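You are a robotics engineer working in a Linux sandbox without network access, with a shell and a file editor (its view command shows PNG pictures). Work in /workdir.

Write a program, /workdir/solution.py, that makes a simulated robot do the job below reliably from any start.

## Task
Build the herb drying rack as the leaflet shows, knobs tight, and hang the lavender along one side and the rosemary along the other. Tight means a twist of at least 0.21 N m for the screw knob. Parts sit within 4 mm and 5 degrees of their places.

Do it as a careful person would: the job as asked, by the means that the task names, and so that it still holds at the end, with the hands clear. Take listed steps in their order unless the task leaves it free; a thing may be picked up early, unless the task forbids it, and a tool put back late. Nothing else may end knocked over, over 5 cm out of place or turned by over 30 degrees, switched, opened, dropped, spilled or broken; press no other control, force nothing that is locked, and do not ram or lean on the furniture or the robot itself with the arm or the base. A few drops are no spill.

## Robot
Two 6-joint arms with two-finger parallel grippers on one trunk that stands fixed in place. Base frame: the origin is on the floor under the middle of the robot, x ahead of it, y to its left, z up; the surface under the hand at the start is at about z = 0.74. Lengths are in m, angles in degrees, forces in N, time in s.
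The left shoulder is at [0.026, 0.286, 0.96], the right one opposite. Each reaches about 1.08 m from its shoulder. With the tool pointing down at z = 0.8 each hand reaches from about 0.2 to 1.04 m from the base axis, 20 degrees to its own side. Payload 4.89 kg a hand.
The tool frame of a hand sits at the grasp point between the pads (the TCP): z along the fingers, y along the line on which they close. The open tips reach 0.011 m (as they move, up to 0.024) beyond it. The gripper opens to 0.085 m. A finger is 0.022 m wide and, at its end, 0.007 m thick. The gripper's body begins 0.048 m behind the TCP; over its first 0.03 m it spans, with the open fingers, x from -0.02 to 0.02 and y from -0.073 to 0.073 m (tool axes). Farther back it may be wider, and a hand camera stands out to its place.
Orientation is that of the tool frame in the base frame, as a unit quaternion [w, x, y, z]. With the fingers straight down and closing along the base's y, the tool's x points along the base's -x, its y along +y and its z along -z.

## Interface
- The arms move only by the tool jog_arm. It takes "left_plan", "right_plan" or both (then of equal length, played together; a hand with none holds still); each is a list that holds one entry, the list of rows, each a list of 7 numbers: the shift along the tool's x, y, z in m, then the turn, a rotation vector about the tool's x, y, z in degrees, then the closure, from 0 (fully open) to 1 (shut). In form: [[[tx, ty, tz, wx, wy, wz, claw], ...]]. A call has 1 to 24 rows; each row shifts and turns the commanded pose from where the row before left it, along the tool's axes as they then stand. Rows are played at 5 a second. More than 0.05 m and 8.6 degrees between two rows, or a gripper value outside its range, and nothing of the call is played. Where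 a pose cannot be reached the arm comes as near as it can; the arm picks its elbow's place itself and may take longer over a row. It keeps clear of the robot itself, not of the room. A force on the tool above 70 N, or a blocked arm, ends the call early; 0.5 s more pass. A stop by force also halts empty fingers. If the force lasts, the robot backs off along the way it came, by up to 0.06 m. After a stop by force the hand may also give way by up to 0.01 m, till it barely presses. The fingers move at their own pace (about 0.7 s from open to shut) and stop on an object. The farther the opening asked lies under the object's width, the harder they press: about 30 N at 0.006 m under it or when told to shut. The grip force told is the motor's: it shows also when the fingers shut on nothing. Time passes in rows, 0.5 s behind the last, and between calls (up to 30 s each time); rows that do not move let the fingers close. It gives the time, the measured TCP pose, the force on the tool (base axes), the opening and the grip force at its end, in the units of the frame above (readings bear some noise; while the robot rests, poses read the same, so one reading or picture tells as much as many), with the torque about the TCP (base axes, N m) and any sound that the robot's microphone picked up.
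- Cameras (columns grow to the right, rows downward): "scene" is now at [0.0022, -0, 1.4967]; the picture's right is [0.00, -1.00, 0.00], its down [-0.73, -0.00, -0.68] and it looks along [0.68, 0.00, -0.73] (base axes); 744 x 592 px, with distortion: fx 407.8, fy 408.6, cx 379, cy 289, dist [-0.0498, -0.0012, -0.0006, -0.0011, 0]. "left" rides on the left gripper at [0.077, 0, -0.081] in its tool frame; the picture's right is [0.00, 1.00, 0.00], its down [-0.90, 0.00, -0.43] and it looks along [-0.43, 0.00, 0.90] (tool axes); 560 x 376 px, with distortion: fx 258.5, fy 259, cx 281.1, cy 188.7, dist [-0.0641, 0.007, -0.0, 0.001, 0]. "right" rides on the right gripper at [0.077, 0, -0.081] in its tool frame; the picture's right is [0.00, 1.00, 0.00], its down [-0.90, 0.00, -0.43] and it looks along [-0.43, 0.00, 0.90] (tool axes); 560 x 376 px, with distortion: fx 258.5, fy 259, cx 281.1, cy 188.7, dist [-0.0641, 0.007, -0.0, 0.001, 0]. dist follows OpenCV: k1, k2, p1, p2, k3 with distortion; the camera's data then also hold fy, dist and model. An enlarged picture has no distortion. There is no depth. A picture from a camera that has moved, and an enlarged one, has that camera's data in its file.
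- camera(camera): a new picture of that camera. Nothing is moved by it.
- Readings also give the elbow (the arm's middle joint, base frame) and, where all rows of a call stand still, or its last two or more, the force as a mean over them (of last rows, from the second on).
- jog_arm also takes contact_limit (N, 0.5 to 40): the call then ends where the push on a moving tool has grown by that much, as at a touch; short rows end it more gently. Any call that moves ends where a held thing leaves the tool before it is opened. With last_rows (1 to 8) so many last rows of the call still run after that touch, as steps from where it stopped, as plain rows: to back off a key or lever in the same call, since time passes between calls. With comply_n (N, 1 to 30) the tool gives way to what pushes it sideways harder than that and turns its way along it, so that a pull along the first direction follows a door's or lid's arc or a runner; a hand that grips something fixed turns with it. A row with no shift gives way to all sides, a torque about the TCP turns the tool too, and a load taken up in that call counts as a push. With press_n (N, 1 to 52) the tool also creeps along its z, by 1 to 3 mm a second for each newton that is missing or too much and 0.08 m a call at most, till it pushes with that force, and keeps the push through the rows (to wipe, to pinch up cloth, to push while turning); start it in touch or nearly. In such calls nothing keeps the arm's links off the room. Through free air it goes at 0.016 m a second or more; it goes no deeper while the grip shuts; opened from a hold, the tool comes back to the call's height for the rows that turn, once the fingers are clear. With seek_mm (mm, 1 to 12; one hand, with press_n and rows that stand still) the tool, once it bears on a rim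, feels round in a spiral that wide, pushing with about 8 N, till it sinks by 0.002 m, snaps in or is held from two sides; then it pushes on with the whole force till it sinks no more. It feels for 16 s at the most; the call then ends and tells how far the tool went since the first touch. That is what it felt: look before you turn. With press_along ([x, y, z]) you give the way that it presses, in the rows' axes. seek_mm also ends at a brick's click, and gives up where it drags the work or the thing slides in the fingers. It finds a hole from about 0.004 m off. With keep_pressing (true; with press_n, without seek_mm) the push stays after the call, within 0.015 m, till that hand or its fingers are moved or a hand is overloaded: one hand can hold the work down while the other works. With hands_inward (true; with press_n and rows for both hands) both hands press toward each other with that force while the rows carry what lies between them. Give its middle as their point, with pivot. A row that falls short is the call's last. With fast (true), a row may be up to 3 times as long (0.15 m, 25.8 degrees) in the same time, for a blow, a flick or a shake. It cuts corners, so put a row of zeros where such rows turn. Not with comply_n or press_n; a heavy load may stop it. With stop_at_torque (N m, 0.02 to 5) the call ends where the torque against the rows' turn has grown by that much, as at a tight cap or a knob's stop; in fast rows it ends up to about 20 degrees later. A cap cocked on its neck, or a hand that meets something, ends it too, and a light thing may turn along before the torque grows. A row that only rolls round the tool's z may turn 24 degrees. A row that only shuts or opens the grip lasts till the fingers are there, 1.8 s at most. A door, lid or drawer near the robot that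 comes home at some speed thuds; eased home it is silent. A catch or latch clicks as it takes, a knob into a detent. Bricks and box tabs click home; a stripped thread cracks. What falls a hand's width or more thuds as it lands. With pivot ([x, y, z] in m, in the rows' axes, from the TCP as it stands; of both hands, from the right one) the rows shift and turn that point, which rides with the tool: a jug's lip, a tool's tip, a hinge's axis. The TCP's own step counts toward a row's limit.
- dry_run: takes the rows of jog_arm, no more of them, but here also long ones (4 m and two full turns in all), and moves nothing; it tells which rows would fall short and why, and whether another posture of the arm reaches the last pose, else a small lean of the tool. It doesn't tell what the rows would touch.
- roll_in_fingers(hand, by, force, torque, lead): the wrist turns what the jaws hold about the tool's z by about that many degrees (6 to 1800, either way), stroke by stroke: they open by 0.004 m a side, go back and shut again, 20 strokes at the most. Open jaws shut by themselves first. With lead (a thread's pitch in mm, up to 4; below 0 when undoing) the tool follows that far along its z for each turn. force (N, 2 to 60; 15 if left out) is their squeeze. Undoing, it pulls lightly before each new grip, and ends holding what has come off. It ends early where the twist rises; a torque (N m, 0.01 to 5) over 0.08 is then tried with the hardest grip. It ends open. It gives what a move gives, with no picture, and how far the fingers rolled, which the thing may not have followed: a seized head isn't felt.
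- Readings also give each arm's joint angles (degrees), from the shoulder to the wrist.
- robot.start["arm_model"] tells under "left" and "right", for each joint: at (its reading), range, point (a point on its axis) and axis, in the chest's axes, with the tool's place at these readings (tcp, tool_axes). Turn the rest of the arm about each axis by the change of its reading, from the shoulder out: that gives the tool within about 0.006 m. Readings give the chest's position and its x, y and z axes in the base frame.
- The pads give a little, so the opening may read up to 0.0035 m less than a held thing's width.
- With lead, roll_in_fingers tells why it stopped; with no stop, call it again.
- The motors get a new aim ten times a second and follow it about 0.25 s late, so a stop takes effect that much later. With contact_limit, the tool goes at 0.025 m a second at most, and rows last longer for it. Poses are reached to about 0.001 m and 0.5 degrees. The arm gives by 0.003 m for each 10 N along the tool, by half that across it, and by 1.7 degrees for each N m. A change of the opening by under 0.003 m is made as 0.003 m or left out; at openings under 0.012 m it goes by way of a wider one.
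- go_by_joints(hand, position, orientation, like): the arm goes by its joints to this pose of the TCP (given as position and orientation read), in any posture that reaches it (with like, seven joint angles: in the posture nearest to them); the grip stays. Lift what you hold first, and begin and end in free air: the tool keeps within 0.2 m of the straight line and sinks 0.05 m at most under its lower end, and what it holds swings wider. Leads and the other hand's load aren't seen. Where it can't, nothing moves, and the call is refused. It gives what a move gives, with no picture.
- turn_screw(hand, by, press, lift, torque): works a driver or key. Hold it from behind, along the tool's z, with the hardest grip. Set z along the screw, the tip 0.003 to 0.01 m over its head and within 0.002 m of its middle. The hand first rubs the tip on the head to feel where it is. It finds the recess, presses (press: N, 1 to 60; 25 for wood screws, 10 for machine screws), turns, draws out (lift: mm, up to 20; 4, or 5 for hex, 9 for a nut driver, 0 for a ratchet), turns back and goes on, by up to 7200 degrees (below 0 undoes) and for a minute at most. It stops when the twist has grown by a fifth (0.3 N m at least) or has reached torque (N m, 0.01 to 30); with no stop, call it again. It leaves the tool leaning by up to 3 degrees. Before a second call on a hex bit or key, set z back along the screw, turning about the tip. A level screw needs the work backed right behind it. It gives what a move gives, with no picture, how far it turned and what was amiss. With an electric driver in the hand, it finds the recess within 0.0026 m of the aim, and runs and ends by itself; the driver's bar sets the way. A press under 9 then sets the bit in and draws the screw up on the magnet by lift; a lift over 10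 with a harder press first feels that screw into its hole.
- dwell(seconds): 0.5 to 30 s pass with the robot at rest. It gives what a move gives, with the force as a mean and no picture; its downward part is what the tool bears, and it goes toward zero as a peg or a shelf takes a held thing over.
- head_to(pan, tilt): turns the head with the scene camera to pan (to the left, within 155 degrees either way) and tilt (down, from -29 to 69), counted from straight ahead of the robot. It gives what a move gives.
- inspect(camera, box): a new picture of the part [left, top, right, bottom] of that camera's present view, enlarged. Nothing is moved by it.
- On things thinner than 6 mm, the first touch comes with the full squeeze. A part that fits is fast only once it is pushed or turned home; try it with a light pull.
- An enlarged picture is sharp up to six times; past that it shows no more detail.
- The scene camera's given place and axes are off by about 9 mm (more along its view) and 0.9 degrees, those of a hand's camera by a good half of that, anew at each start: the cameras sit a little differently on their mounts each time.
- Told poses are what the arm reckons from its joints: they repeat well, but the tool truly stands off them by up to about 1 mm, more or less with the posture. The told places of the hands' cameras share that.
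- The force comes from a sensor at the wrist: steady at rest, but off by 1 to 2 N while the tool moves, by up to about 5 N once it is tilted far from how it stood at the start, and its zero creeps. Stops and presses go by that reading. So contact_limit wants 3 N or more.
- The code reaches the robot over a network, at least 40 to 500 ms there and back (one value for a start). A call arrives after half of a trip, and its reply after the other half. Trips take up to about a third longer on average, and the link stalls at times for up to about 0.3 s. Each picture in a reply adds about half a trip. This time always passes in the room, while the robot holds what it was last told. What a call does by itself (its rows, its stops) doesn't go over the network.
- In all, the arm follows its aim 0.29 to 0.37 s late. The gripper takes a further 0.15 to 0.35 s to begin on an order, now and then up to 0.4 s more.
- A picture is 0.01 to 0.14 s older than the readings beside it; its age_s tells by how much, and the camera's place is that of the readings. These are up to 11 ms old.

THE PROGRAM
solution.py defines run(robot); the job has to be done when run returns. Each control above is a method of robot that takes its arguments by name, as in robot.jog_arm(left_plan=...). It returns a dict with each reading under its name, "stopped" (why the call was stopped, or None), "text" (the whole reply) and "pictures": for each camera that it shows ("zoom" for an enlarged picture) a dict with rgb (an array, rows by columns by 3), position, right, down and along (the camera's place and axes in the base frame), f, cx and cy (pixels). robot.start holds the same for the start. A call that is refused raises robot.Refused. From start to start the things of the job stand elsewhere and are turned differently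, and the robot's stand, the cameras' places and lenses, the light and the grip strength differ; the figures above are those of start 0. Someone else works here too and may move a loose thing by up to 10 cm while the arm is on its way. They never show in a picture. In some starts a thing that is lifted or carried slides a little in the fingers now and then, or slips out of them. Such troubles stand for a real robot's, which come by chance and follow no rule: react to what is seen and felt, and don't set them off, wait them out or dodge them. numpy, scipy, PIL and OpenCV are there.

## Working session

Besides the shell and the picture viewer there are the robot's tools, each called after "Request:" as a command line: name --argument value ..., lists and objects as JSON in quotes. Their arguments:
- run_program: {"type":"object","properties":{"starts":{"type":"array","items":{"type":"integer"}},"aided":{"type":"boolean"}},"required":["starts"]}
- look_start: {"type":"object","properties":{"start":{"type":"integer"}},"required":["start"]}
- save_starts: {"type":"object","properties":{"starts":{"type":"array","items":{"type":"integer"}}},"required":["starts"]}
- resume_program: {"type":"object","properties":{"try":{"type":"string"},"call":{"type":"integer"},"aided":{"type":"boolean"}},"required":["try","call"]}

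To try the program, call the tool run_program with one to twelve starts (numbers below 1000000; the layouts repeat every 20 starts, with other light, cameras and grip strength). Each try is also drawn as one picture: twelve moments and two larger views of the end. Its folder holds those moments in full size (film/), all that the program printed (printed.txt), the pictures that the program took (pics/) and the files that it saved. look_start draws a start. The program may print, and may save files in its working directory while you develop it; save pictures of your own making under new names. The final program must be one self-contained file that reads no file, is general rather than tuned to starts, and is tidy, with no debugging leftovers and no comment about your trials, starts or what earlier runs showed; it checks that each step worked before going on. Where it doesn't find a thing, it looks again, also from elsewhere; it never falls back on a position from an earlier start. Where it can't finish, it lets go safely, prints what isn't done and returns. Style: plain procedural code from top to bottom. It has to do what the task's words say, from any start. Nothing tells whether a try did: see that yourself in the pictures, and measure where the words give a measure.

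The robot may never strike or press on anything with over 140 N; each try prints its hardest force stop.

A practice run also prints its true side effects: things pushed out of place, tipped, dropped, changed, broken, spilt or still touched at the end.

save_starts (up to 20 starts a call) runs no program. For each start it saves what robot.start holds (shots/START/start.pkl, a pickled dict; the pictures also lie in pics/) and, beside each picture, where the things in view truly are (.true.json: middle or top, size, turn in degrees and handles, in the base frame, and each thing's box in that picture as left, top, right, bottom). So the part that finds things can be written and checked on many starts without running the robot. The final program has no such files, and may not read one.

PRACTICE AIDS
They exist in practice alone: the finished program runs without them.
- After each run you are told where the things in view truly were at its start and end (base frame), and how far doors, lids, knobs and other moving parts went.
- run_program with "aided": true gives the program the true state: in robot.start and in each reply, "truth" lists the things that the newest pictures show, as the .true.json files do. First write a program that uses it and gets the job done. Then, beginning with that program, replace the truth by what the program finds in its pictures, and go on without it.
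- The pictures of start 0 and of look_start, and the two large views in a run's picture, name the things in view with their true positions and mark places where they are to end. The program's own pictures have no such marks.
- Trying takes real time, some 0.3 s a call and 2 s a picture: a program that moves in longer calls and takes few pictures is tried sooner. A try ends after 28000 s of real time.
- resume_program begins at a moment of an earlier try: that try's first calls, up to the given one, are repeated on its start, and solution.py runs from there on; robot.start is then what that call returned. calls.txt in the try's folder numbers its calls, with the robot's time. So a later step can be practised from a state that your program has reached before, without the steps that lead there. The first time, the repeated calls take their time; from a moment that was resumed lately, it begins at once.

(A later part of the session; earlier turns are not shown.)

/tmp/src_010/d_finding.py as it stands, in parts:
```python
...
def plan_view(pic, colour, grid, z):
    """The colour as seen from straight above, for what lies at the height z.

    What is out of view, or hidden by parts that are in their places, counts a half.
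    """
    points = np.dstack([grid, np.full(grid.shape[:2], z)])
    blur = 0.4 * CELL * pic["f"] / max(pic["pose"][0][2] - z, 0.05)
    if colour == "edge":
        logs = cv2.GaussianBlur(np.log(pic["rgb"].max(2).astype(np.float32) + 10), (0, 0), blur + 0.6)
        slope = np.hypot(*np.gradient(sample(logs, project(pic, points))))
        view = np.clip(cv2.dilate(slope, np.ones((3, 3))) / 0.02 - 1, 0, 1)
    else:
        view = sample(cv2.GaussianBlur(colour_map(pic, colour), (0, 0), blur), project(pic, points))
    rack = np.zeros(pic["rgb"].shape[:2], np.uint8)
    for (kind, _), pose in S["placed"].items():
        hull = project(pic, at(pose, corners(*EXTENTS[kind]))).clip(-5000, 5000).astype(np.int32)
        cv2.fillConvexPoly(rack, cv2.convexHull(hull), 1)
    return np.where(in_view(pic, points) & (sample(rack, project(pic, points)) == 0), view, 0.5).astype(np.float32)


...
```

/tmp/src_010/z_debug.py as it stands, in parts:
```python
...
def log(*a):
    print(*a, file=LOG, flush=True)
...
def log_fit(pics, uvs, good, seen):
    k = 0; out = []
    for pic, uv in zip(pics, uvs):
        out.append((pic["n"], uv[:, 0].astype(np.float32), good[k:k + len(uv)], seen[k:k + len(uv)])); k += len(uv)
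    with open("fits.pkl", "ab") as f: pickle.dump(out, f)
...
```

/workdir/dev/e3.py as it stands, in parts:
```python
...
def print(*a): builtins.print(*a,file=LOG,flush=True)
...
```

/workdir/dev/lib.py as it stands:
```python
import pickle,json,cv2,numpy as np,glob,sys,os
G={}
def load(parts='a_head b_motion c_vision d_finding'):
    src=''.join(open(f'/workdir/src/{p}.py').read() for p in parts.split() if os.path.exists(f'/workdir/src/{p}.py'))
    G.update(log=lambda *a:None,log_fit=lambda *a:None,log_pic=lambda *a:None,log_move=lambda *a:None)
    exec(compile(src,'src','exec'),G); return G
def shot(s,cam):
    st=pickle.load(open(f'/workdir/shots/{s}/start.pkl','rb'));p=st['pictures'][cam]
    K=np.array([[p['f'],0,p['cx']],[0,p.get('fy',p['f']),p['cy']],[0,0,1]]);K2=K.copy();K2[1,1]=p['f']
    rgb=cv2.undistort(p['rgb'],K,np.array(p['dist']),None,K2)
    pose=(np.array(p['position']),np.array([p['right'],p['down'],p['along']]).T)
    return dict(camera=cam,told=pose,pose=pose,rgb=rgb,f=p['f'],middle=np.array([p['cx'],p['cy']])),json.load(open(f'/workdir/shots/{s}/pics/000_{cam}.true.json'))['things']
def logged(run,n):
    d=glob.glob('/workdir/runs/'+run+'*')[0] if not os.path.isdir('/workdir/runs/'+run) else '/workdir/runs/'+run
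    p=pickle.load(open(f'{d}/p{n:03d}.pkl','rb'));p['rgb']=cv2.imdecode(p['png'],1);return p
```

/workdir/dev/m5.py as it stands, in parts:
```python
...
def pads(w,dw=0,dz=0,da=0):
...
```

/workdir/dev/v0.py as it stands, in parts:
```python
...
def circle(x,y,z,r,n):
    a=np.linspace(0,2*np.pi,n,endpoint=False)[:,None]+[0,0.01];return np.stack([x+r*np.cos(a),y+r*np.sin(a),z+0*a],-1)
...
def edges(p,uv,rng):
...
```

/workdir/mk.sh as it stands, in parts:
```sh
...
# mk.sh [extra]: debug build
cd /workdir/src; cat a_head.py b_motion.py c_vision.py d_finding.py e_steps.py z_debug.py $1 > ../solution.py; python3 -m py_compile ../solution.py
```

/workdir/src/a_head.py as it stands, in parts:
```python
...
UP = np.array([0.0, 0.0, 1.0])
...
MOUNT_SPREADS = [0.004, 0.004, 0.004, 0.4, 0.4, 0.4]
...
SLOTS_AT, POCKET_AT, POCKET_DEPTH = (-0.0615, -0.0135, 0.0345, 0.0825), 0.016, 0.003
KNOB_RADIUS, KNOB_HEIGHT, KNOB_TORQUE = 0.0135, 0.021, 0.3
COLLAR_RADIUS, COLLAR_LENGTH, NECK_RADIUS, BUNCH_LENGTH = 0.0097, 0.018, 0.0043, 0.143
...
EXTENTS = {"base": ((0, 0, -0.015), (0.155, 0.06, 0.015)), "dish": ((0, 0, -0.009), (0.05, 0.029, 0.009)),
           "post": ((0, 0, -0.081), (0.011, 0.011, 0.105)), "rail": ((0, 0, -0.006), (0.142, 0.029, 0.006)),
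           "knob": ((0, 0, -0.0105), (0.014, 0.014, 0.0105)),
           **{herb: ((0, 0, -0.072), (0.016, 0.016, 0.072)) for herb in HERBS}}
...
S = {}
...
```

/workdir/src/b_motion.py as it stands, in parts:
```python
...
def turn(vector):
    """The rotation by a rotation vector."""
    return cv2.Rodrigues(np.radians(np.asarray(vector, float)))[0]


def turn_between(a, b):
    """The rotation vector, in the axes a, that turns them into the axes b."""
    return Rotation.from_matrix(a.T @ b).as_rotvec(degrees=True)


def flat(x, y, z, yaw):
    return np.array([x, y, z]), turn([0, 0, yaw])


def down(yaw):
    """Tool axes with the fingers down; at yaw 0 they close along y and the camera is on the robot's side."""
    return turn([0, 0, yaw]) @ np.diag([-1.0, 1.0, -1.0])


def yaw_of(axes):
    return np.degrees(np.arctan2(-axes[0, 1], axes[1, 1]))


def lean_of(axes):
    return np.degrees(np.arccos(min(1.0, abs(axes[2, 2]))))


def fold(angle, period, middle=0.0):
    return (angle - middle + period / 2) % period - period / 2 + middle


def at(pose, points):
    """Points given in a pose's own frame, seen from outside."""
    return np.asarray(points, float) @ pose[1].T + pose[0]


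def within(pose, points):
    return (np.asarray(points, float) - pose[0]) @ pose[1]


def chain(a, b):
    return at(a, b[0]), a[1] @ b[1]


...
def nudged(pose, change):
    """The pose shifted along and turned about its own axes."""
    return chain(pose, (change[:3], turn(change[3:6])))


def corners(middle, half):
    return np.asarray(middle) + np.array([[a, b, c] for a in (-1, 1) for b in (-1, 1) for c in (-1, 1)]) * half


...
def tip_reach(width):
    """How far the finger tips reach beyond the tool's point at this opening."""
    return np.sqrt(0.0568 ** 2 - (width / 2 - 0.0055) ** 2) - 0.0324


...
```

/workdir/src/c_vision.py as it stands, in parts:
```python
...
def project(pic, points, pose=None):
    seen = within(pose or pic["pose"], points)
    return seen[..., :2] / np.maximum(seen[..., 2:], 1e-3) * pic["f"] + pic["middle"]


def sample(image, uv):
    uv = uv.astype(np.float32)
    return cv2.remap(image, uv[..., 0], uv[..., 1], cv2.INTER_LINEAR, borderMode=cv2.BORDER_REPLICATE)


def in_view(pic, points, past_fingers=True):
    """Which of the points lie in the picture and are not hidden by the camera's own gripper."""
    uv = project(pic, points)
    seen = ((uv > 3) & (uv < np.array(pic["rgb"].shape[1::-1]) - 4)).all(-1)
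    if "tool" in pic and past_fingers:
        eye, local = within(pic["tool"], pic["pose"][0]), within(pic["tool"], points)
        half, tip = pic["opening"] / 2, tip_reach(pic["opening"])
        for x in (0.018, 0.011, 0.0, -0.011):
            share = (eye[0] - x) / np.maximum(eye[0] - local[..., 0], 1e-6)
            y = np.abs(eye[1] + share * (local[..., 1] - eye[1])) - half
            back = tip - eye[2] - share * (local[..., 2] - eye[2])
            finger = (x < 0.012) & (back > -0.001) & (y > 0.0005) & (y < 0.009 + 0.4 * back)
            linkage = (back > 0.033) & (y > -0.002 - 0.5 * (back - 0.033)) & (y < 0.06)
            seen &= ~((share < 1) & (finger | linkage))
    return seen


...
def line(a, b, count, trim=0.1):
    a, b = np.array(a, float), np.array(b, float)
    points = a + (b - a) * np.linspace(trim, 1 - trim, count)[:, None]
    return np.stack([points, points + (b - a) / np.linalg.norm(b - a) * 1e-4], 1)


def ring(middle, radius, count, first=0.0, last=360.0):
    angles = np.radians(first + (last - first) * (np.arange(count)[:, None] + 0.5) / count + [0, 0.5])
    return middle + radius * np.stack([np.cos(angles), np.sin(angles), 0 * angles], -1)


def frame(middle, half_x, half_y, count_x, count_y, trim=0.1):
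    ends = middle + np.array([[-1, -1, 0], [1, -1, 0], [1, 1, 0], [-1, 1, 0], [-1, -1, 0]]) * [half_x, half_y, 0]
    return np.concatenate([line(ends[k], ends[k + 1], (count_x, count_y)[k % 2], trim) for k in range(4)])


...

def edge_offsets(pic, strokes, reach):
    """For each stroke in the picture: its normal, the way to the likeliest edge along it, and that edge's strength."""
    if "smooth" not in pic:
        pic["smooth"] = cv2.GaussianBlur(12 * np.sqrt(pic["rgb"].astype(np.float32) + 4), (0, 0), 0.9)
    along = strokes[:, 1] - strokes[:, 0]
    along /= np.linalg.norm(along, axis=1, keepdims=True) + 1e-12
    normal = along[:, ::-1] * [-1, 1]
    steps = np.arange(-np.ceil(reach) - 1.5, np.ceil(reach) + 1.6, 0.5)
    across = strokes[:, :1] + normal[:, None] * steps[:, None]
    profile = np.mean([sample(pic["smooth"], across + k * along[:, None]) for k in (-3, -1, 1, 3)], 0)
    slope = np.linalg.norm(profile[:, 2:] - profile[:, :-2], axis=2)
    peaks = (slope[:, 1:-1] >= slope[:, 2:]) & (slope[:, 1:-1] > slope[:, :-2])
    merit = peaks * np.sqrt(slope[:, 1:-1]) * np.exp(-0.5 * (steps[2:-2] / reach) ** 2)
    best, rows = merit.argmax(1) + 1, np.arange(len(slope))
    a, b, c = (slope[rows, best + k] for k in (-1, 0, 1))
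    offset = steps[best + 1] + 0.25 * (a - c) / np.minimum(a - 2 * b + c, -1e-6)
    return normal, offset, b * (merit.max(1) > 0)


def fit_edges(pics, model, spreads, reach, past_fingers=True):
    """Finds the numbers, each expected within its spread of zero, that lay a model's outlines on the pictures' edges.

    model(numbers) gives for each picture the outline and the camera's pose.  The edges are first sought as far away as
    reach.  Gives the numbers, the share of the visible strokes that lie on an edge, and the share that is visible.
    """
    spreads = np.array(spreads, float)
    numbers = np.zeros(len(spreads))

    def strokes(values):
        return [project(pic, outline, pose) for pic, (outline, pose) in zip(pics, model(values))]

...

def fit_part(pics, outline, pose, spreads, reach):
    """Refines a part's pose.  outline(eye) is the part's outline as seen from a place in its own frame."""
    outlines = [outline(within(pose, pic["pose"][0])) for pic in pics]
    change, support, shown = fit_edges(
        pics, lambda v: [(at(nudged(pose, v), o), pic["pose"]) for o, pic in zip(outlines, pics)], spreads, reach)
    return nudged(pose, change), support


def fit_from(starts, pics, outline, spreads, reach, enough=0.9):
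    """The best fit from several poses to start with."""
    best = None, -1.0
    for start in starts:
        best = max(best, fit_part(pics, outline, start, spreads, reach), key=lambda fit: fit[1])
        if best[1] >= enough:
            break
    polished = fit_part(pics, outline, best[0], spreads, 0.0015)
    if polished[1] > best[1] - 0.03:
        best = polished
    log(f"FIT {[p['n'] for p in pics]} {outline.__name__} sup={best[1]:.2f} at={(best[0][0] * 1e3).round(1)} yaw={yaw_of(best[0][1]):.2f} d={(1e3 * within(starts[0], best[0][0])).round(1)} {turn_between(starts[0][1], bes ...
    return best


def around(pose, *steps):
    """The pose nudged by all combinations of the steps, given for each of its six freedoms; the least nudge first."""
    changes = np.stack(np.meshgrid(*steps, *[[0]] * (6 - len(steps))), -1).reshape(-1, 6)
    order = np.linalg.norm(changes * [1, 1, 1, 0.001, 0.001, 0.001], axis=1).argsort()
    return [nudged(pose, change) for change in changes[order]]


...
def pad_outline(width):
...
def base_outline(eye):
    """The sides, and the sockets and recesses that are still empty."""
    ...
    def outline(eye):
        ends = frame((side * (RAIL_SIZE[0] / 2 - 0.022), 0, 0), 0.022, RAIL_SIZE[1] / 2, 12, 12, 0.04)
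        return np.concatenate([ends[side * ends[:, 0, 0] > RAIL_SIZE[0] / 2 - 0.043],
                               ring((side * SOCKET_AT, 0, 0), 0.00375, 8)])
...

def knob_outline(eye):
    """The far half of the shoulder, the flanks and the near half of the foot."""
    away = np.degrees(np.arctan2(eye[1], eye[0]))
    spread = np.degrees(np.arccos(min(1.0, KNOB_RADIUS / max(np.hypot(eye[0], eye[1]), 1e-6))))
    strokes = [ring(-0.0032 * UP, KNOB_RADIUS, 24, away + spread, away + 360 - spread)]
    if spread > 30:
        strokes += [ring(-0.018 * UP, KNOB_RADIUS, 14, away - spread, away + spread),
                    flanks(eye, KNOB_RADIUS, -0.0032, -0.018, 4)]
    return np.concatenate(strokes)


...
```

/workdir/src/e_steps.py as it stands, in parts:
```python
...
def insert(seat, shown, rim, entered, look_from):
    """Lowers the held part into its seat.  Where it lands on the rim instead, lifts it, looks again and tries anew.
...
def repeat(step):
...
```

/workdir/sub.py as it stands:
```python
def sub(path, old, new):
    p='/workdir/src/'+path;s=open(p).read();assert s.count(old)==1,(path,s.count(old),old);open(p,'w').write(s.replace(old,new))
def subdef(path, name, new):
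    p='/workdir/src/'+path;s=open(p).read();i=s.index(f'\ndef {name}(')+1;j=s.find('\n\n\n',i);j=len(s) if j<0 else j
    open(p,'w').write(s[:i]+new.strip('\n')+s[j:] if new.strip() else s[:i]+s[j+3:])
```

View /tmp/a.png

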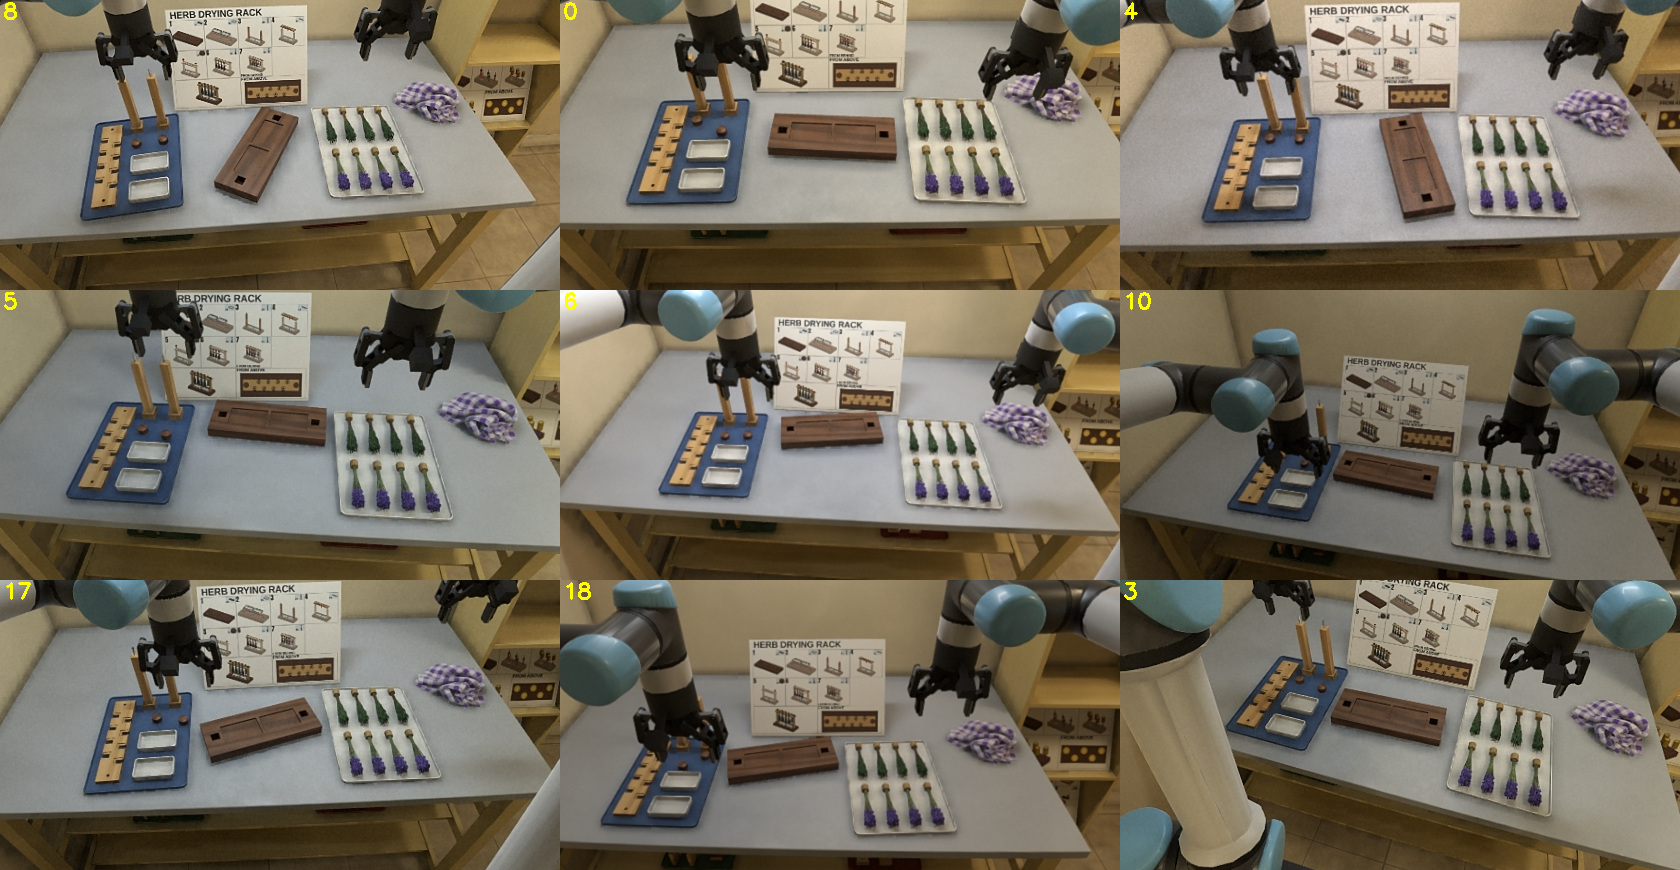

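```bash
cd /workdir && cp -r src /tmp/src_011 && cat sub.py && cat > /tmp/e1.py <<'E'
import sys; sys.path.insert(0,'/workdir')
from sub import sub, subdef
subdef('b_motion', 'rows_through', '''def tilt_and_yaw(axes):
    """A tool's axes as a tilt about a level axis and a yaw that lies inside the wrist's range."""
    pivot = np.cross(-UP, axes[:, 2])
    tilt = pivot / max(np.linalg.norm(pivot), 1e-9) * np.degrees(np.arccos(np.clip(-axes[2, 2], -1, 1)))
    return np.r_[tilt[:2], fold(yaw_of(turn(-tilt) @ axes), 360, -20)]


def rows_through(hand, poses, step):
    """Rows from the hand's aim through the poses."""
    rows, (place, axes) = [], S["aim"][hand]
    for goal in poses:
        first, last = np.r_[place, tilt_and_yaw(axes)], np.r_[goal[0], tilt_and_yaw(goal[1])]
        way = last - first
        count = np.ceil(max(np.linalg.norm(way[:3]) / step, np.linalg.norm(way[3:]) / min(7.0, 400 * step), 1))
        for x, y, z, tilt_x, tilt_y, yaw in np.linspace(first, last, int(count) + 1)[1:]:
            new = np.array([x, y, z]), turn([tilt_x, tilt_y, 0]) @ down(yaw)
            rows.append([*((new[0] - place) @ axes), *turn_between(axes, new[1])])
            place, axes = new
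    return rows
''')
E
grep -n "def sub" -A12 sub.py | head -40
```

```text
def sub(path, old, new):
    p='/workdir/src/'+path;s=open(p).read();assert s.count(old)==1,(path,s.count(old),old);open(p,'w').write(s.replace(old,new))
def subdef(path, name, new):
    p='/workdir/src/'+path;s=open(p).read();i=s.index(f'\ndef {name}(')+1;j=s.find('\n\n\n',i);j=len(s) if j<0 else j
    open(p,'w').write(s[:i]+new.strip('\n')+s[j:] if new.strip() else s[:i]+s[j+3:])
1:def sub(path, old, new):
2-    p='/workdir/src/'+path;s=open(p).read();assert s.count(old)==1,(path,s.count(old),old);open(p,'w').write(s.replace(old,new))
3:def subdef(path, name, new):
4-    p='/workdir/src/'+path;s=open(p).read();i=s.index(f'\ndef {name}(')+1;j=s.find('\n\n\n',i);j=len(s) if j<0 else j
5-    open(p,'w').write(s[:i]+new.strip('\n')+s[j:] if new.strip() else s[:i]+s[j+3:])
```

```bash
cd /workdir && sed -i "s/'b_motion'/'b_motion.py'/" /tmp/e1.py && python3 /tmp/e1.py && cat > /tmp/e2.py <<'E'
import sys; sys.path.insert(0,'/workdir')
from sub import sub, subdef
F='c_vision.py'
subdef(F, 'edge_offsets', '''def edges_near(pic, strokes, normals, reach):
    """The offsets, in pixels along each stroke's normal, and the strengths of the likeliest edges near it."""
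    if "smooth" not in pic:
        pic["smooth"] = cv2.GaussianBlur(12 * np.sqrt(pic["rgb"].astype(np.float32) + 4), (0, 0), 0.9)
    steps = np.arange(-np.ceil(reach) - 1.5, np.ceil(reach) + 1.6, 0.5)
    across = strokes[:, :1] + normals[:, None] * steps[:, None]
    along = normals[:, None, ::-1] * [1, -1]
    profile = np.mean([sample(pic["smooth"], across + k * along) for k in (-3, -1, 1, 3)], 0)
    slope = np.linalg.norm(profile[:, 2:] - profile[:, :-2], axis=2)
    a, b, c = slope[:, :-2], slope[:, 1:-1], slope[:, 2:]
    strength = ((b > a) & (b >= c) & (b > 1.6)) * b / (b + 5)
    offset = steps[2:-2] + np.clip(0.25 * (a - c) / np.minimum(a - 2 * b + c, -1e-6), -0.5, 0.5)
    likeliest = np.argsort(-strength * np.exp(-(steps[2:-2] / reach) ** 2), axis=1)[:, :10]
    return np.take_along_axis(offset, likeliest, 1), np.take_along_axis(strength, likeliest, 1)


def matches(offsets, strengths, shifts, width=1.0):
    """How well each stroke, once it is shifted, matches each of the edges near it."""
    return strengths / (1 + ((offsets - shifts[..., None]) / (1.5 * width)) ** 2) ** 2


def best_of_many(offsets, strengths, slopes, gain):
    """Scatters guesses widely, then ever more narrowly around the best of them.  Gives the very best."""
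    dice, count = np.random.default_rng(0), slopes.shape[1]
    guesses = np.r_[np.zeros((1, count)), 1.3 * dice.normal(size=(1500, count))]
    offsets, strengths = offsets.astype(np.float32), strengths.astype(np.float32)
    for width in (3.0, 2.2, 1.6, 1.2, 1.0):
        match = matches(offsets, strengths, (guesses @ slopes.T).astype(np.float32), width).max(2)
        best = guesses[np.argsort(0.5 * (guesses ** 2).sum(1) - gain * match.sum(1))[:40]]
        scatter = np.linalg.cholesky(np.linalg.inv(slopes.T @ slopes / len(slopes) / width ** 2 + np.eye(count)))
        guesses = np.r_[best, np.repeat(best, 14, 0) + 0.7 * dice.normal(size=(560, count)) @ scatter.T]
    return best[0]
''')
subdef(F, 'fit_edges', '''def fit_edges(pics, model, spreads, past_fingers=True):
    """Finds the numbers, each expected within its spread of zero, that lay a model's outlines on the pictures' edges.

    model(numbers) gives for each picture the outline and the camera's pose.  Gives the numbers, the share of the
    visible strokes that lie on an edge, and a merit by which fits of the same model can be compared.
    """
    spreads, numbers = np.array(spreads, float), np.zeros(len(spreads))
    for wide in (True, False, False):
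        found, models = [], [model((numbers + step) * spreads) for step in np.r_[[0 * numbers], np.eye(len(numbers)) / 50]]
        for pic, shapes in zip(pics, zip(*models)):
            (outline, pose), (uv, *moved) = shapes[0], [project(pic, *shape) for shape in shapes]
            normals = (uv[:, 1] - uv[:, 0])[:, ::-1] * [-1, 1]
            normals /= np.linalg.norm(normals, axis=1, keepdims=True) + 1e-12
            slopes = 50 * ((np.array(moved) - uv)[:, :, 0] * normals).sum(2).T
            noise = 0.4 + 0.00015 * pic["f"] / np.median(np.linalg.norm(outline[:, 0] - pose[0], axis=1))
            reach = np.clip(3 * np.percentile(np.linalg.norm(slopes, axis=1), 90) * wide, 2 + 4 * noise, 90)
            offsets, strengths = edges_near(pic, uv, normals, reach)
            seen = in_view({**pic, "pose": pose}, outline[:, 0], past_fingers)
            found.append((offsets / noise, strengths * seen[:, None], slopes / noise, seen))
        offsets, strengths, slopes, seen = (np.concatenate(part) for part in zip(*found))
        gain, rows = min(1.0, 40 / max(seen.sum(), 1)), np.arange(len(seen))
        change = best_of_many(offsets, strengths, slopes, 1.5 * gain) if wide else 0 * numbers
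        for _ in range(4):
            match = matches(offsets, strengths, slopes @ change)
            nearest = rows, match.argmax(1)
            weighted = slopes.T * 1.5 * gain * match[nearest]
            change = np.linalg.solve(weighted @ slopes + np.eye(len(numbers)), weighted @ offsets[nearest] - numbers)
        numbers = numbers + change
    on_edge = ((np.abs(offsets - (slopes @ change)[:, None]) < 1.6) & (strengths > 0)).any(1)
    merit = (match[nearest].sum() - 0.15 * seen.sum()) * min(1.0, 40 / len(seen)) * 1.5 - 0.5 * numbers @ numbers
    log_fit(pics, [project(pic, *shape) for pic, shape in zip(pics, model(numbers * spreads))], on_edge, seen)  #DBG
    return numbers * spreads, on_edge.sum() / max(seen.sum(), 12), merit
''')
subdef(F, 'fit_part', '''def fit_part(pics, outline, starts, spreads):
    """The pose of a part that fits the pictures best, sought near each of the starts, and the share on its edges.

    outline(eye) is the part's outline as seen from a place in its own frame.
    """
    def fit(pose, spreads):
        shapes = [outline(within(pose, pic["pose"][0])) for pic in pics]
        change, support, merit = fit_edges(
            pics, lambda v: [(at(nudged(pose, v), shape), pic["pose"]) for shape, pic in zip(shapes, pics)], spreads)
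        return nudged(pose, change), support, merit

    fits = [fit(start, spreads) for start in starts]
    part, support, merit = max([fits[0][:2] + (fits[0][2] + 1,)] + fits[1:], key=lambda fit: fit[2])
    log_job(pics, outline, starts, spreads, part, support, merit)  #DBG
    return part, support
''')
subdef(F, 'fit_from', '')
sub(F, '''    """Which of the points lie in the picture and are not hidden by the camera's own gripper."""
    uv = project(pic, points)
    seen = ((uv > 3) & (uv < np.array(pic["rgb"].shape[1::-1]) - 4)).all(-1)
''', '''    """Which of the points lie in the picture and are not hidden by the camera's own gripper or by what it holds."""
    uv = project(pic, points)
    seen = ((uv > 3) & (uv < np.array(pic["rgb"].shape[1::-1]) - 4)).all(-1)
    if "held" in pic:
        seen &= sample(pic["held"], uv[None])[0] == 0
''')
sub(F, '''def in_view(pic''', '''def covered(pic, bodies):
    """A mask of what lies behind these bodies, each given by points that span it."""
    mask = np.zeros(pic["rgb"].shape[:2], np.uint8)
    for points in bodies:
        cv2.fillConvexPoly(mask, cv2.convexHull(project(pic, points).clip(-5000, 5000).astype(np.int32)), 1)
    return cv2.dilate(mask, np.ones((5, 5)))


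def in_view(pic''')
F='d_finding.py'
sub(F, '''    rack = np.zeros(pic["rgb"].shape[:2], np.uint8)
    for (kind, _), pose in S["placed"].items():
        hull = project(pic, at(pose, corners(*EXTENTS[kind]))).clip(-5000, 5000).astype(np.int32)
        cv2.fillConvexPoly(rack, cv2.convexHull(hull), 1)
''', '''    rack = covered(pic, [at(pose, corners(*EXTENTS[kind])) for (kind, _), pose in S["placed"].items()])
''')
E
python3 /tmp/e2.py && cat > dev/t3.py <<'E'
import sys,time; sys.path.insert(0,'/workdir/dev')
from lib import *
G=load(); G['log_job']=lambda *a:print('   merit',round(a[-1],1)); globals().update(G); np.set_printoptions(suppress=True,linewidth=200)
S['placed']={}
def show(tag,r,t0): print(tag,(r[0][0]*1e3).round(1),round(yaw_of(r[0][1]),2),round(lean_of(r[0][1]),1),'sup',round(r[1],2),'t',round(time.time()-t0,2))
# knob two views
P=[logged('011_start46',n) for n in (99,100)]
for d in ([0,0,0],[2,0,0],[-2,1,1]):
    t=time.time(); show('knob',fit_part(P,knob_outline,[flat(*(np.array([775.6,265.8,761.8])+d)/1e3,0)],[.003,.003,.003,.01,.01,.01]),t)
P=[logged('011_start46',n) for n in (111,112)]
t=time.time(); show('knob',fit_part(P,knob_outline,[flat(.8015,.3318,.7615,0)],[.003,.003,.003,.01,.01,.01]),t)
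for n in (101,102,103,104,105,113,114):
    p=logged('011_start46',n); was=chain(p['tool'],(np.array([0,0,tip_reach(.0275)-.0165]),down(0)))
    t=time.time(); r=fit_part([p],knob_outline,[was],[.002,.0004,.0003,.01,.01,.01]); print(n,(1e3*within(was,r[0][0])).round(1),round(r[1],2))
# slid post
for n in (25,26):
    p=logged('011_start41',n); was=chain(p['tool'],(np.array([0,0,tip_reach(.022)-.035]),down(0)))
    t=time.time(); r=fit_part([p],held_post_outline,around(was,[0],[0],np.arange(0,-.03,-.005)),[.001,.0004,.002,.3,1.5,.3]); print(n,(1e3*within(was,r[0][0])).round(1),turn_between(was[1],r[0][1]).round(1),round(r[1],2),time.time()-t)
# calibration
for run,ns,base,err in (('011_start43',(3,5,6),flat(.6279,.1952,.7693,-88.22),[-0.0003026,0.00310215,0.00751558,0.19689185,-0.15251195,0.33529811]),):
    pads,*views=[logged(run,n) for n in ns]; error=np.array(err)
    outlines = [base_outline(within(base, view["pose"][0])) for view in views]
    def moved(v): return nudged(base, np.r_[v[6:9], 0, 0, v[9]])
    def model(v):
        shapes = [at(pads["tool"], pad_outline(pads["opening"]))] + [at(moved(v), outline) for outline in outlines]
        return [(shape, nudged(pic["told"], error + v[:6])) for shape, pic in zip(shapes, [pads] + views)]
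    t=time.time();change, support, m = fit_edges([pads] + views, model, MOUNT_SPREADS + [0.005, 0.005, 0.003, 2], False)
    print(((error + change[:6]) * [1e3, 1e3, 1e3, 1, 1, 1]).round(2), support, m,moved(change)[0],time.time()-t)
E
python3 dev/t3.py
```

```text
   merit 12.4
knob [778.3 266.5 760.7] 0.0 0.0 sup 0.74 t 0.06
   merit 13.0
knob [778.3 266.5 760.7] 0.0 0.0 sup 0.75 t 0.04
   merit 12.0
knob [775.7 266.1 761.5] -0.0 0.0 sup 0.73 t 0.04
   merit 14.4
knob [800.9 331.9 763.7] -0.0 0.0 sup 0.78 t 0.04
   merit 8.2
101 [2.4 0.1 0.3] 0.66
   merit 8.3
102 [2.4 0.1 0.3] 0.66
   merit 8.2
103 [2.5 0.2 0.3] 0.66
   merit 8.5
104 [2.5 0.  0.3] 0.61
   merit 7.7
105 [2.6 0.1 0.3] 0.62
   merit 14.3
113 [ 1.   0.1 -0.6] 0.79
   merit 14.4
114 [ 1.   0.  -0.6] 0.84
   merit 16.9
25 [  0.7  -0.  -22.5] [-0.5  0.1  0. ] 0.98 0.19410037994384766
   merit 15.5
26 [  0.5  -0.  -21.3] [-0.5  1.8  0. ] 0.95 0.19990253448486328
[-0.31  2.12  7.98 -0.33 -0.14  0.37] 0.9456264775413712 24.87838801610613 [0.62827913 0.19312547 0.76860593] 0.2133321762084961
```

```bash
cd /workdir && grep -h "^FIT.*knob_outline" runs/011_start4[45]/log.txt | cut -c1-140; python3 - <<'E'
import sys; sys.path.insert(0,'/workdir/dev')
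from lib import *
import re
ims=[]
for run in ('011_start45','011_start44'):
    L=open(f'/workdir/runs/{run}/log.txt').read()
    ns=re.findall(r'FIT \[(\d+), (\d+)\] knob_outline',L)
    for n in (int(ns[0][1]),int(ns[0][1])+1,int(ns[1][0])):
        p=logged(run,n); im=np.uint8(255*(p['rgb'][...,::-1]/255)**0.55); cv2.putText(im,f'{run[-2:]} {n}',(3,14),0,.5,(0,255,255),1); ims.append(im)
cv2.imwrite('/tmp/a.png',np.vstack([np.hstack(ims[i:i+3]) for i in (0,3)]))
E
```

```text
FIT [28] knob_outline sup=0.92 at=[756.9 291.  761.7] yaw=-0.00 d=[ 4.4 -1.5 -2.1] [ 0.  0. -0.]
FIT [28, 29] knob_outline sup=0.70 at=[757.9 291.5 762.7] yaw=-0.00 d=[1.  0.5 1. ] [ 0. -0. -0.]
FIT [30] knob_outline sup=0.82 at=[ 542.1  -60.6 1004.6] yaw=-0.01 d=[ 0.1 -0.   0.8] [ 0. -0. -0.]
FIT [31, 32] knob_outline sup=0.90 at=[540.8 -59.6 964.1] yaw=-0.00 d=[-0.7  0.7 -0.2] [-0. -0. -0.]
FIT [33] knob_outline sup=0.89 at=[752.1 210.2 760.9] yaw=0.00 d=[-0.4  0.2 -3. ] [ 0. -0. -0.]
FIT [33, 34] knob_outline sup=0.77 at=[752.3 210.1 763.6] yaw=0.00 d=[ 0.2 -0.1  2.7] [-0.  0.  0.]
FIT [35] knob_outline sup=0.68 at=[ 789.9  -20.8 1004.2] yaw=-0.16 d=[0.  0.1 1.4] [-0. -0. -0.]
FIT [36, 37] knob_outline sup=0.64 at=[790.9 -20.2 962.8] yaw=-0.00 d=[ 0.4  0.5 -1. ] [ 0.  0. -0.]
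FIT [28] knob_outline sup=0.91 at=[725.1 396.8 761.2] yaw=0.00 d=[ 0.1 -0.7 -2.1] [ 0.1 -0.  -0. ]
FIT [28, 29] knob_outline sup=0.76 at=[724.9 397.  764. ] yaw=-0.00 d=[-0.2  0.2  2.8] [ 0. -0. -0.]
FIT [30] knob_outline sup=0.72 at=[ 733.8  196.1 1004.1] yaw=-0.02 d=[0.  0.  0.2] [ 0. -0. -0.]
FIT [31, 32] knob_outline sup=0.83 at=[733.9 196.8 963.2] yaw=-0.00 d=[-1.1 -0.2 -0.9] [ 0. -0. -0.]
FIT [33] knob_outline sup=0.85 at=[709.3 328.9 761.2] yaw=0.00 d=[-0.7 -1.1 -2.2] [ 0.1 -0.  -0. ]
FIT [33, 34] knob_outline sup=0.74 at=[710.5 329.1 762. ] yaw=-0.00 d=[1.1 0.2 0.9] [-0. -0. -0.]
FIT [35] knob_outline sup=0.78 at=[ 717.7  -54.9 1003.8] yaw=0.03 d=[0.  0.  0.5] [-0. -0. -0.]
FIT [36, 37] knob_outline sup=0.71 at=[717.7 -53.9 963.3] yaw=-0.00 d=[-1.1  0.4 -0.1] [ 0.  0. -0.]
```

View /tmp/a.png

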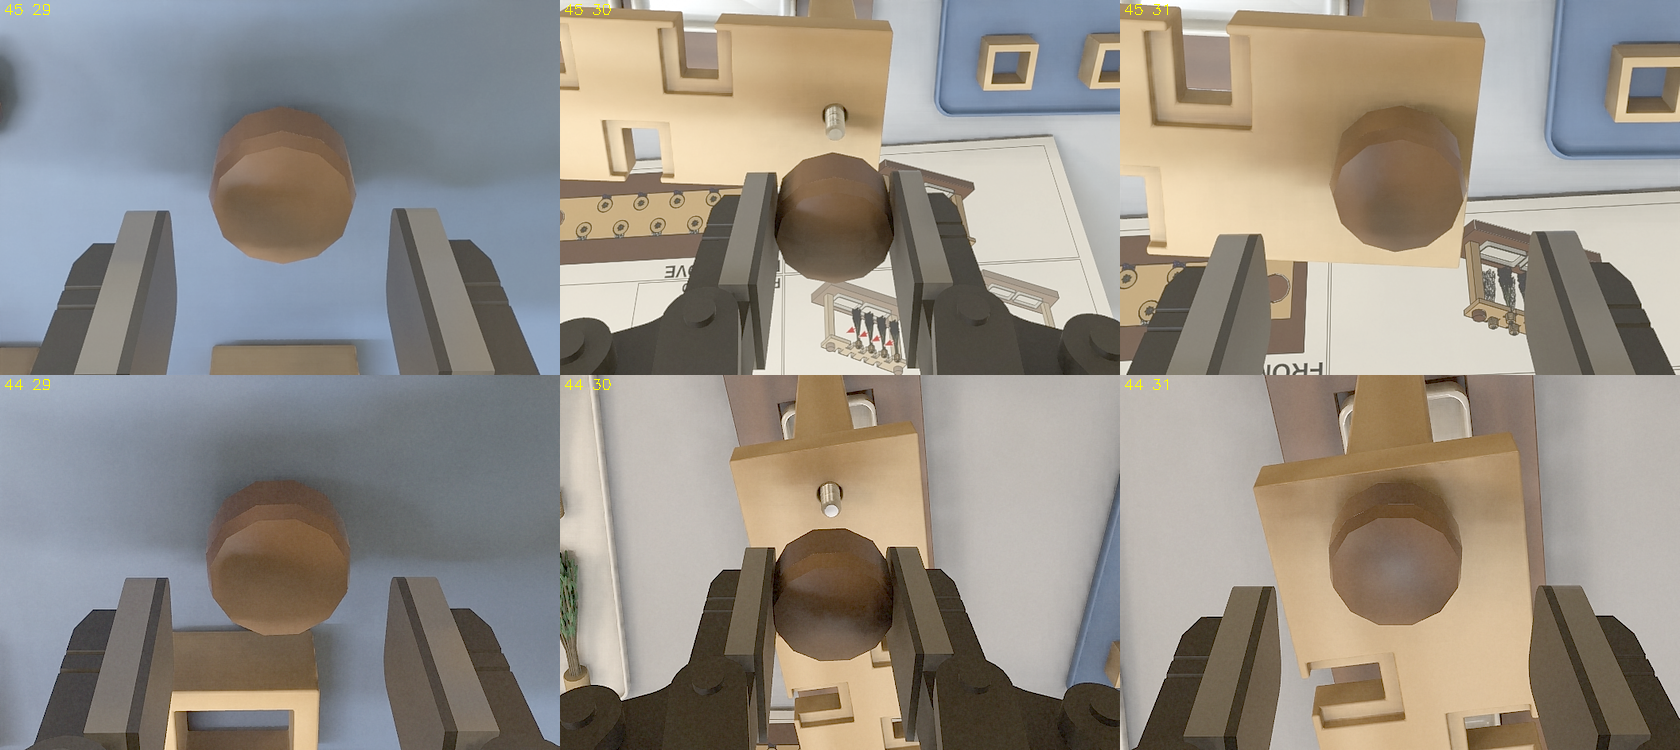

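```bash
cd /workdir && cat > dev/t4.py <<'E'
import sys,time,re; sys.path.insert(0,'/workdir/dev')
from lib import *
G=load(); G['log_job']=lambda *a:None; globals().update(G); np.set_printoptions(suppress=True,linewidth=200)
S['placed']={}
def poly(z,r,ph,first,last):
    out=[]
    for k in range(12):
        a=ph+30*k; mid=a+15
        if (mid-first)%360<last-first:
            p,q=[np.array([r*np.cos(np.radians(t)),r*np.sin(np.radians(t)),z]) for t in (a,a+30)]
            out.append(line(p,q,3,.2))
    return np.concatenate(out)
def polyv(z,r,ph,ks):
    out=[]
    for k in ks:
        a=ph+30*k;p,q=[np.array([r*np.cos(np.radians(t)),r*np.sin(np.radians(t)),z]) for t in (a,a+30)]
        out.append(line(p,q,3,.2))
    return np.concatenate(out)
ims=[]
for run in ('011_start45','011_start44','011_start46','010_start3','010_start38'):
    L=open(f'/workdir/runs/{run}/log.txt').read()
    for a,b,x,y,z in re.findall(r'FIT \[(\d+), (\d+)\] knob_outline sup=\S+ at=\[\s*(\S+)\s+(\S+)\s+(\S+?)\s*\]',L):
        P=[logged(run,int(n)) for n in (a,b)]; x,y,z=[float(v)/1e3 for v in (x,y,z)]
        if z>.9: continue
        z=P[0]['table']+.025; best=None
        for ph in (0,10,20):
            eyes=[p['pose'][0]-[x,y,z] for p in P]; aw=[np.degrees(np.arctan2(e[1],e[0])) for e in eyes]
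            near=[[k for k in range(12) if abs(fold(ph+30*k+15-w,360))<55] for w in aw]
            def model(v):
                o=[]
                for i,p in enumerate(P):
                    s=[polyv(-.002+v[3],.0130+v[4],ph+v[2],range(12))]
                    if i: s+=[polyv(-.009+v[5],.014+v[6],ph+v[2],near[i]),polyv(-.018+v[7],.0135+v[8],ph+v[2],near[i])]
                    o.append((np.concatenate(s)+[x+v[0],y+v[1],z],p['pose']))
                return o
            r=fit_edges(P,model,[.002,.002,6,.0015,.0005,.002,.0003,.002,.0005])
            if best is None or r[2]>best[0][2]: best=r,model(r[0])
        v=best[0][0]; print(run,a,(1e3*(v[3:]+[-.002,.013,-.009,.014,-.018,.0135])).round(2),(1e3*v[:2]).round(1),round(best[0][1],2))
        im=np.uint8(255*(P[1]['rgb'][...,::-1]/255)**0.55).copy()
        for q in project(P[1],best[1][1][0][:,0]): cv2.circle(im,(int(q[0]*16),int(q[1]*16)),14,(0,255,0),-1,cv2.LINE_AA,4)
        ims.append(im[60:310,150:410])
cv2.imwrite('/tmp/a.png',np.hstack(ims[:6]))
E
python3 dev/t4.py
```

```text
011_start45 28 [ -1.47  12.97  -5.75  13.87 -16.62  13.5 ] [ 0.4 -0.1] 0.98
011_start45 33 [ -1.84  13.    -8.61  13.98 -17.08  13.43] [-1.2 -0.1] 0.87
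011_start44 28 [ -2.01  13.03  -6.31  13.88 -17.3   13.46] [-0.9 -0.1] 0.96
011_start44 33 [ -1.77  13.    -6.12  13.87 -16.88  13.55] [-0.3  0.3] 0.99
011_start46 99 [ -1.3   12.93  -5.61  13.82 -16.48  13.47] [-2.3 -0.1] 0.93
011_start46 111 [ -1.96  12.99  -6.32  13.89 -17.28  13.45] [0.3 0.5] 0.9
```

View /tmp/a.png

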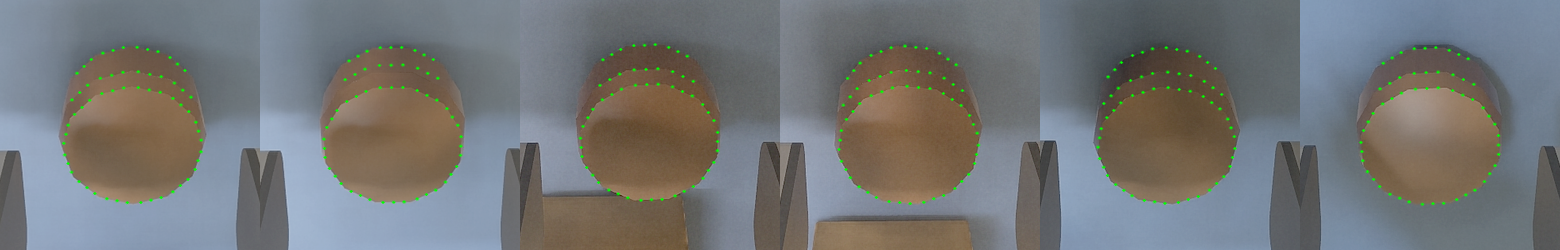

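```bash
cd /workdir && cat > /tmp/e3.py <<'E'
import sys; sys.path.insert(0,'/workdir')
from sub import sub, subdef
subdef('c_vision.py', 'knob_outline', '''def knob_outline(eye):
    """The edge of the top, and those stretches of the belly and of the foot that face the eye."""
    away, slant = np.degrees(np.arctan2(eye[1], eye[0])), max(np.hypot(eye[0], eye[1]) / abs(eye[2]), 0.1)
    belly, foot = np.degrees(np.arccos([-0.1 / slant, 0.1 / slant]))
    return np.concatenate([ring(-0.0017 * UP, 0.0127, 24), ring(-0.006 * UP, 0.0136, 16, away - belly, away + belly),
                           ring(-0.017 * UP, 0.0132, int(foot / 6), away - foot, away + foot)])
''')
sub('a_head.py','KNOB_RADIUS, KNOB_HEIGHT, KNOB_TORQUE = 0.0135, 0.021, 0.3','KNOB_HEIGHT, KNOB_TORQUE = 0.021, 0.3')
E
python3 /tmp/e3.py; cat > dev/t5.py <<'E'
import sys,time,re; sys.path.insert(0,'/workdir/dev')
from lib import *
G=load(); G['log_job']=lambda *a:None; globals().update(G); np.set_printoptions(suppress=True,linewidth=200)
S['placed']={}
for run in ('011_start45','011_start44','011_start46'):
    L=open(f'/workdir/runs/{run}/log.txt').read()
    for a,b,x,y,z in re.findall(r'FIT \[(\d+), (\d+)\] knob_outline sup=\S+ at=\[\s*(\S+)\s+(\S+)\s+(\S+?)\s*\]',L):
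        P=[logged(run,int(n)) for n in (a,b)]; x,y,z=[float(v)/1e3 for v in (x,y,z)]
        s=flat(x,y,z,0); out=[]
        for pp in (P,P[:1],P[1:]):
            r=fit_part(pp,knob_outline,[s],[.003,.003,.003,.01,.01,.01]); out+=[(1e3*(r[0][0]-[x,y,P[0]['table']])).round(1),round(r[1],2)]
        if z<.9:
            p=logged(run,int(b)+1); was=chain(p['tool'],(np.array([0,0,tip_reach(.0275)-.0165]),down(0)))
            r=fit_part([p],knob_outline,[was],[.002,.0004,.002,.01,.01,.01]); out+=['hand',(1e3*within(was,r[0][0])).round(1),round(r[1],2)]
        print(run[-2:],a,*out)
E
python3 dev/t5.py
```

```text
45 28 [ 0.3 -0.1 25.3] 0.97 [ 0.3 -0.1 24.9] 0.98 [ 0.7 -0.1 24.7] 0.94 hand [ 0.7  0.  -1.6] 0.91
45 31 [  0.   -0.1 224.6] 0.86 [  0.   -0.1 224.7] 0.85 [  0.2   0.5 223.8] 0.85
45 33 [-1.1 -0.1 24.8] 0.93 [-1.1 -0.1 24.4] 0.96 [-0.9 -0.1 24.5] 0.89 hand [-1.2 -0.1  0.8] 0.92
45 36 [  0.1  -0.3 224.7] 0.8 [  0.3  -0.3 224.5] 0.89 [  0.1  -1.3 223.1] 0.77
44 28 [-1.  -0.1 24.8] 0.95 [-1.  -0.3 25.1] 0.9 [-0.8 -0.1 24.6] 0.98 hand [-0.7  0.1  0.5] 0.9
44 31 [  0.2   0.1 225. ] 0.84 [  0.4   0.  224.6] 0.91 [ -0.4  -0.3 224.1] 0.81
44 33 [-0.4  0.3 25.2] 0.93 [-0.4  0.3 25. ] 0.91 [-0.3  0.3 25. ] 0.94 hand [-0.1  0.1  0. ] 0.86
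44 36 [ -0.8   0.2 224.5] 0.72 [ -0.7   0.2 224.6] 0.98 [ -0.3  -1.  222.8] 0.87
46 99 [-2.5 -0.2 25.8] 0.88 [-2.4 -0.7 24.5] 0.96 [-2.  -0.  24.9] 0.94 hand [-1.6 -0.   3.7] 0.89
46 106 [  0.2   0.5 227.4] 0.27 [  4.5   0.3 229.8] 0.25 [  1.7   2.3 230. ] 0.21
46 111 [ 0.2  0.1 25.4] 0.86 [ 0.8 -0.1 25. ] 0.9 [ 0.3  0.6 24.6] 0.94 hand [ 0.8  0.1 -1.3] 0.94
46 115 [  0.    0.1 224.9] 0.85 [  0.    0.1 225. ] 0.92 [  0.    0.5 224.1] 0.77
```

```bash
cd /workdir && grep "^FIT.*dish_outline" runs/011_start45/log.txt | head -5 | cut -c1-130; grep "^FIT.*\(bunch\|collar\)_outline" runs/011_start45/log.txt | head -16 | cut -c1-130; python3 - <<'E'
import sys; sys.path.insert(0,'/workdir/dev')
from lib import *
import re
ims=[]
run='011_start45'
L=open(f'/workdir/runs/{run}/log.txt').read()
d=int(re.findall(r'FIT \[(\d+), (\d+)\] dish_outline',L)[0][1]); b=int(re.findall(r'FIT \[(\d+), (\d+)\] bunch_outline',L)[0][1])
for n in (d,d+1,b,b+1,b+2,b+3,b+4,b+5,b+6):
    p=logged(run,n); im=np.uint8(255*(p['rgb'][...,::-1]/255)**0.7); cv2.putText(im,f'{run[-2:]} {n}',(3,14),0,.5,(0,255,255),1); ims.append(im)
cv2.imwrite('/tmp/a.png',np.vstack([np.hstack(ims[i:i+3]) for i in (0,3,6)]))
E
```

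```text
FIT [8] dish_outline sup=1.00 at=[555.8 357.7 760.6] yaw=-89.99 d=[-2.7  0.8  0.2] [0.  0.1 0. ]
FIT [8, 9] dish_outline sup=1.00 at=[555.7 357.6 761.1] yaw=-89.97 d=[ 0.2 -0.1  0.5] [-0.   0.1  0. ]
FIT [10] dish_outline sup=0.79 at=[722.4  15.7 817.5] yaw=-93.46 d=[ 0.3 -0.1  0.1] [ 0. -0.  0.]
FIT [12] dish_outline sup=1.00 at=[645.6 357.7 760.7] yaw=-90.03 d=[-2.7  0.6  0.4] [ 0.   0.1 -0. ]
FIT [12, 13] dish_outline sup=1.00 at=[645.9 357.5 761. ] yaw=-90.08 d=[0.1 0.3 0.4] [ 0.   0.1 -0. ]
FIT [38] bunch_outline sup=0.92 at=[ 647.9 -326.1  751.5] yaw=179.29 d=[-0.6 -1.4 -2.1] [-0.7  1.3 -0. ]
FIT [38, 39] bunch_outline sup=0.94 at=[ 647.9 -326.1  752.5] yaw=179.34 d=[ 1.  -0.1 -0.1] [ 0.  -0.7  0. ]
FIT [40] collar_outline sup=1.00 at=[ 623.  -171.9 1022.8] yaw=-0.00 d=[ 0.2 -0.8 -0.5] [-0.  0. -0.]
FIT [40, 41] collar_outline sup=0.79 at=[ 623.  -172.7 1021.8] yaw=0.00 d=[ 0.1  0.1 -1.2] [0. 0. 0.]
FIT [42] bunch_outline sup=0.93 at=[786.9 129.1 969.3] yaw=-3.66 d=[-0.   0.1  1.8] [-0.1 -0.  -0. ]
FIT [43] bunch_outline sup=0.72 at=[747.2 131.5 967.2] yaw=-3.64 d=[-0.  -0.2  0.1] [ 0.1  0.  -0. ]
FIT [44, 45] collar_outline sup=0.84 at=[747.3 131.5 958.9] yaw=-3.80 d=[ 0.1 -0.3  1. ] [ 0.2  1.7 -0. ]
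FIT [46] bunch_outline sup=0.95 at=[ 647.8 -270.3  751.6] yaw=179.72 d=[-0.6  0.3 -2.1] [-0.3  1.1 -0. ]
FIT [46, 47] bunch_outline sup=0.93 at=[ 647.7 -269.9  752.6] yaw=179.31 d=[ 1.  -0.4 -0.1] [-0.4 -0.6  0. ]
FIT [48] collar_outline sup=1.00 at=[ 623.3 -172.5 1023.5] yaw=-0.00 d=[ 0.4 -0.8 -0.4] [-0.  0. -0.]
FIT [48, 49] collar_outline sup=0.76 at=[ 623.3 -173.1 1022.6] yaw=0.00 d=[ 0.   0.2 -1.1] [0. 0. 0.]
FIT [50] bunch_outline sup=0.71 at=[783.4  80.8 968.1] yaw=-3.89 d=[ 0.  -0.7  1. ] [-0.1  0.   0. ]
FIT [51] bunch_outline sup=0.65 at=[744.1  83.9 967.4] yaw=-3.89 d=[ 0.   0.3 -0.2] [ 0.3  0.  -0. ]
FIT [52, 53] collar_outline sup=0.74 at=[744.1  84.3 958.8] yaw=-3.74 d=[0.2 0.4 1. ] [ 0.2  0.7 -0. ]
FIT [54] bunch_outline sup=0.95 at=[ 647.6 -214.3  752.6] yaw=179.31 d=[ 0.4 -0.7 -2.5] [-0.7  1.1 -0. ]
FIT [54, 55] bunch_outline sup=1.00 at=[ 648.1 -214.2  752. ] yaw=179.35 d=[-0.5 -0.1  0.5] [ 0.  -0.6 -0. ]
```

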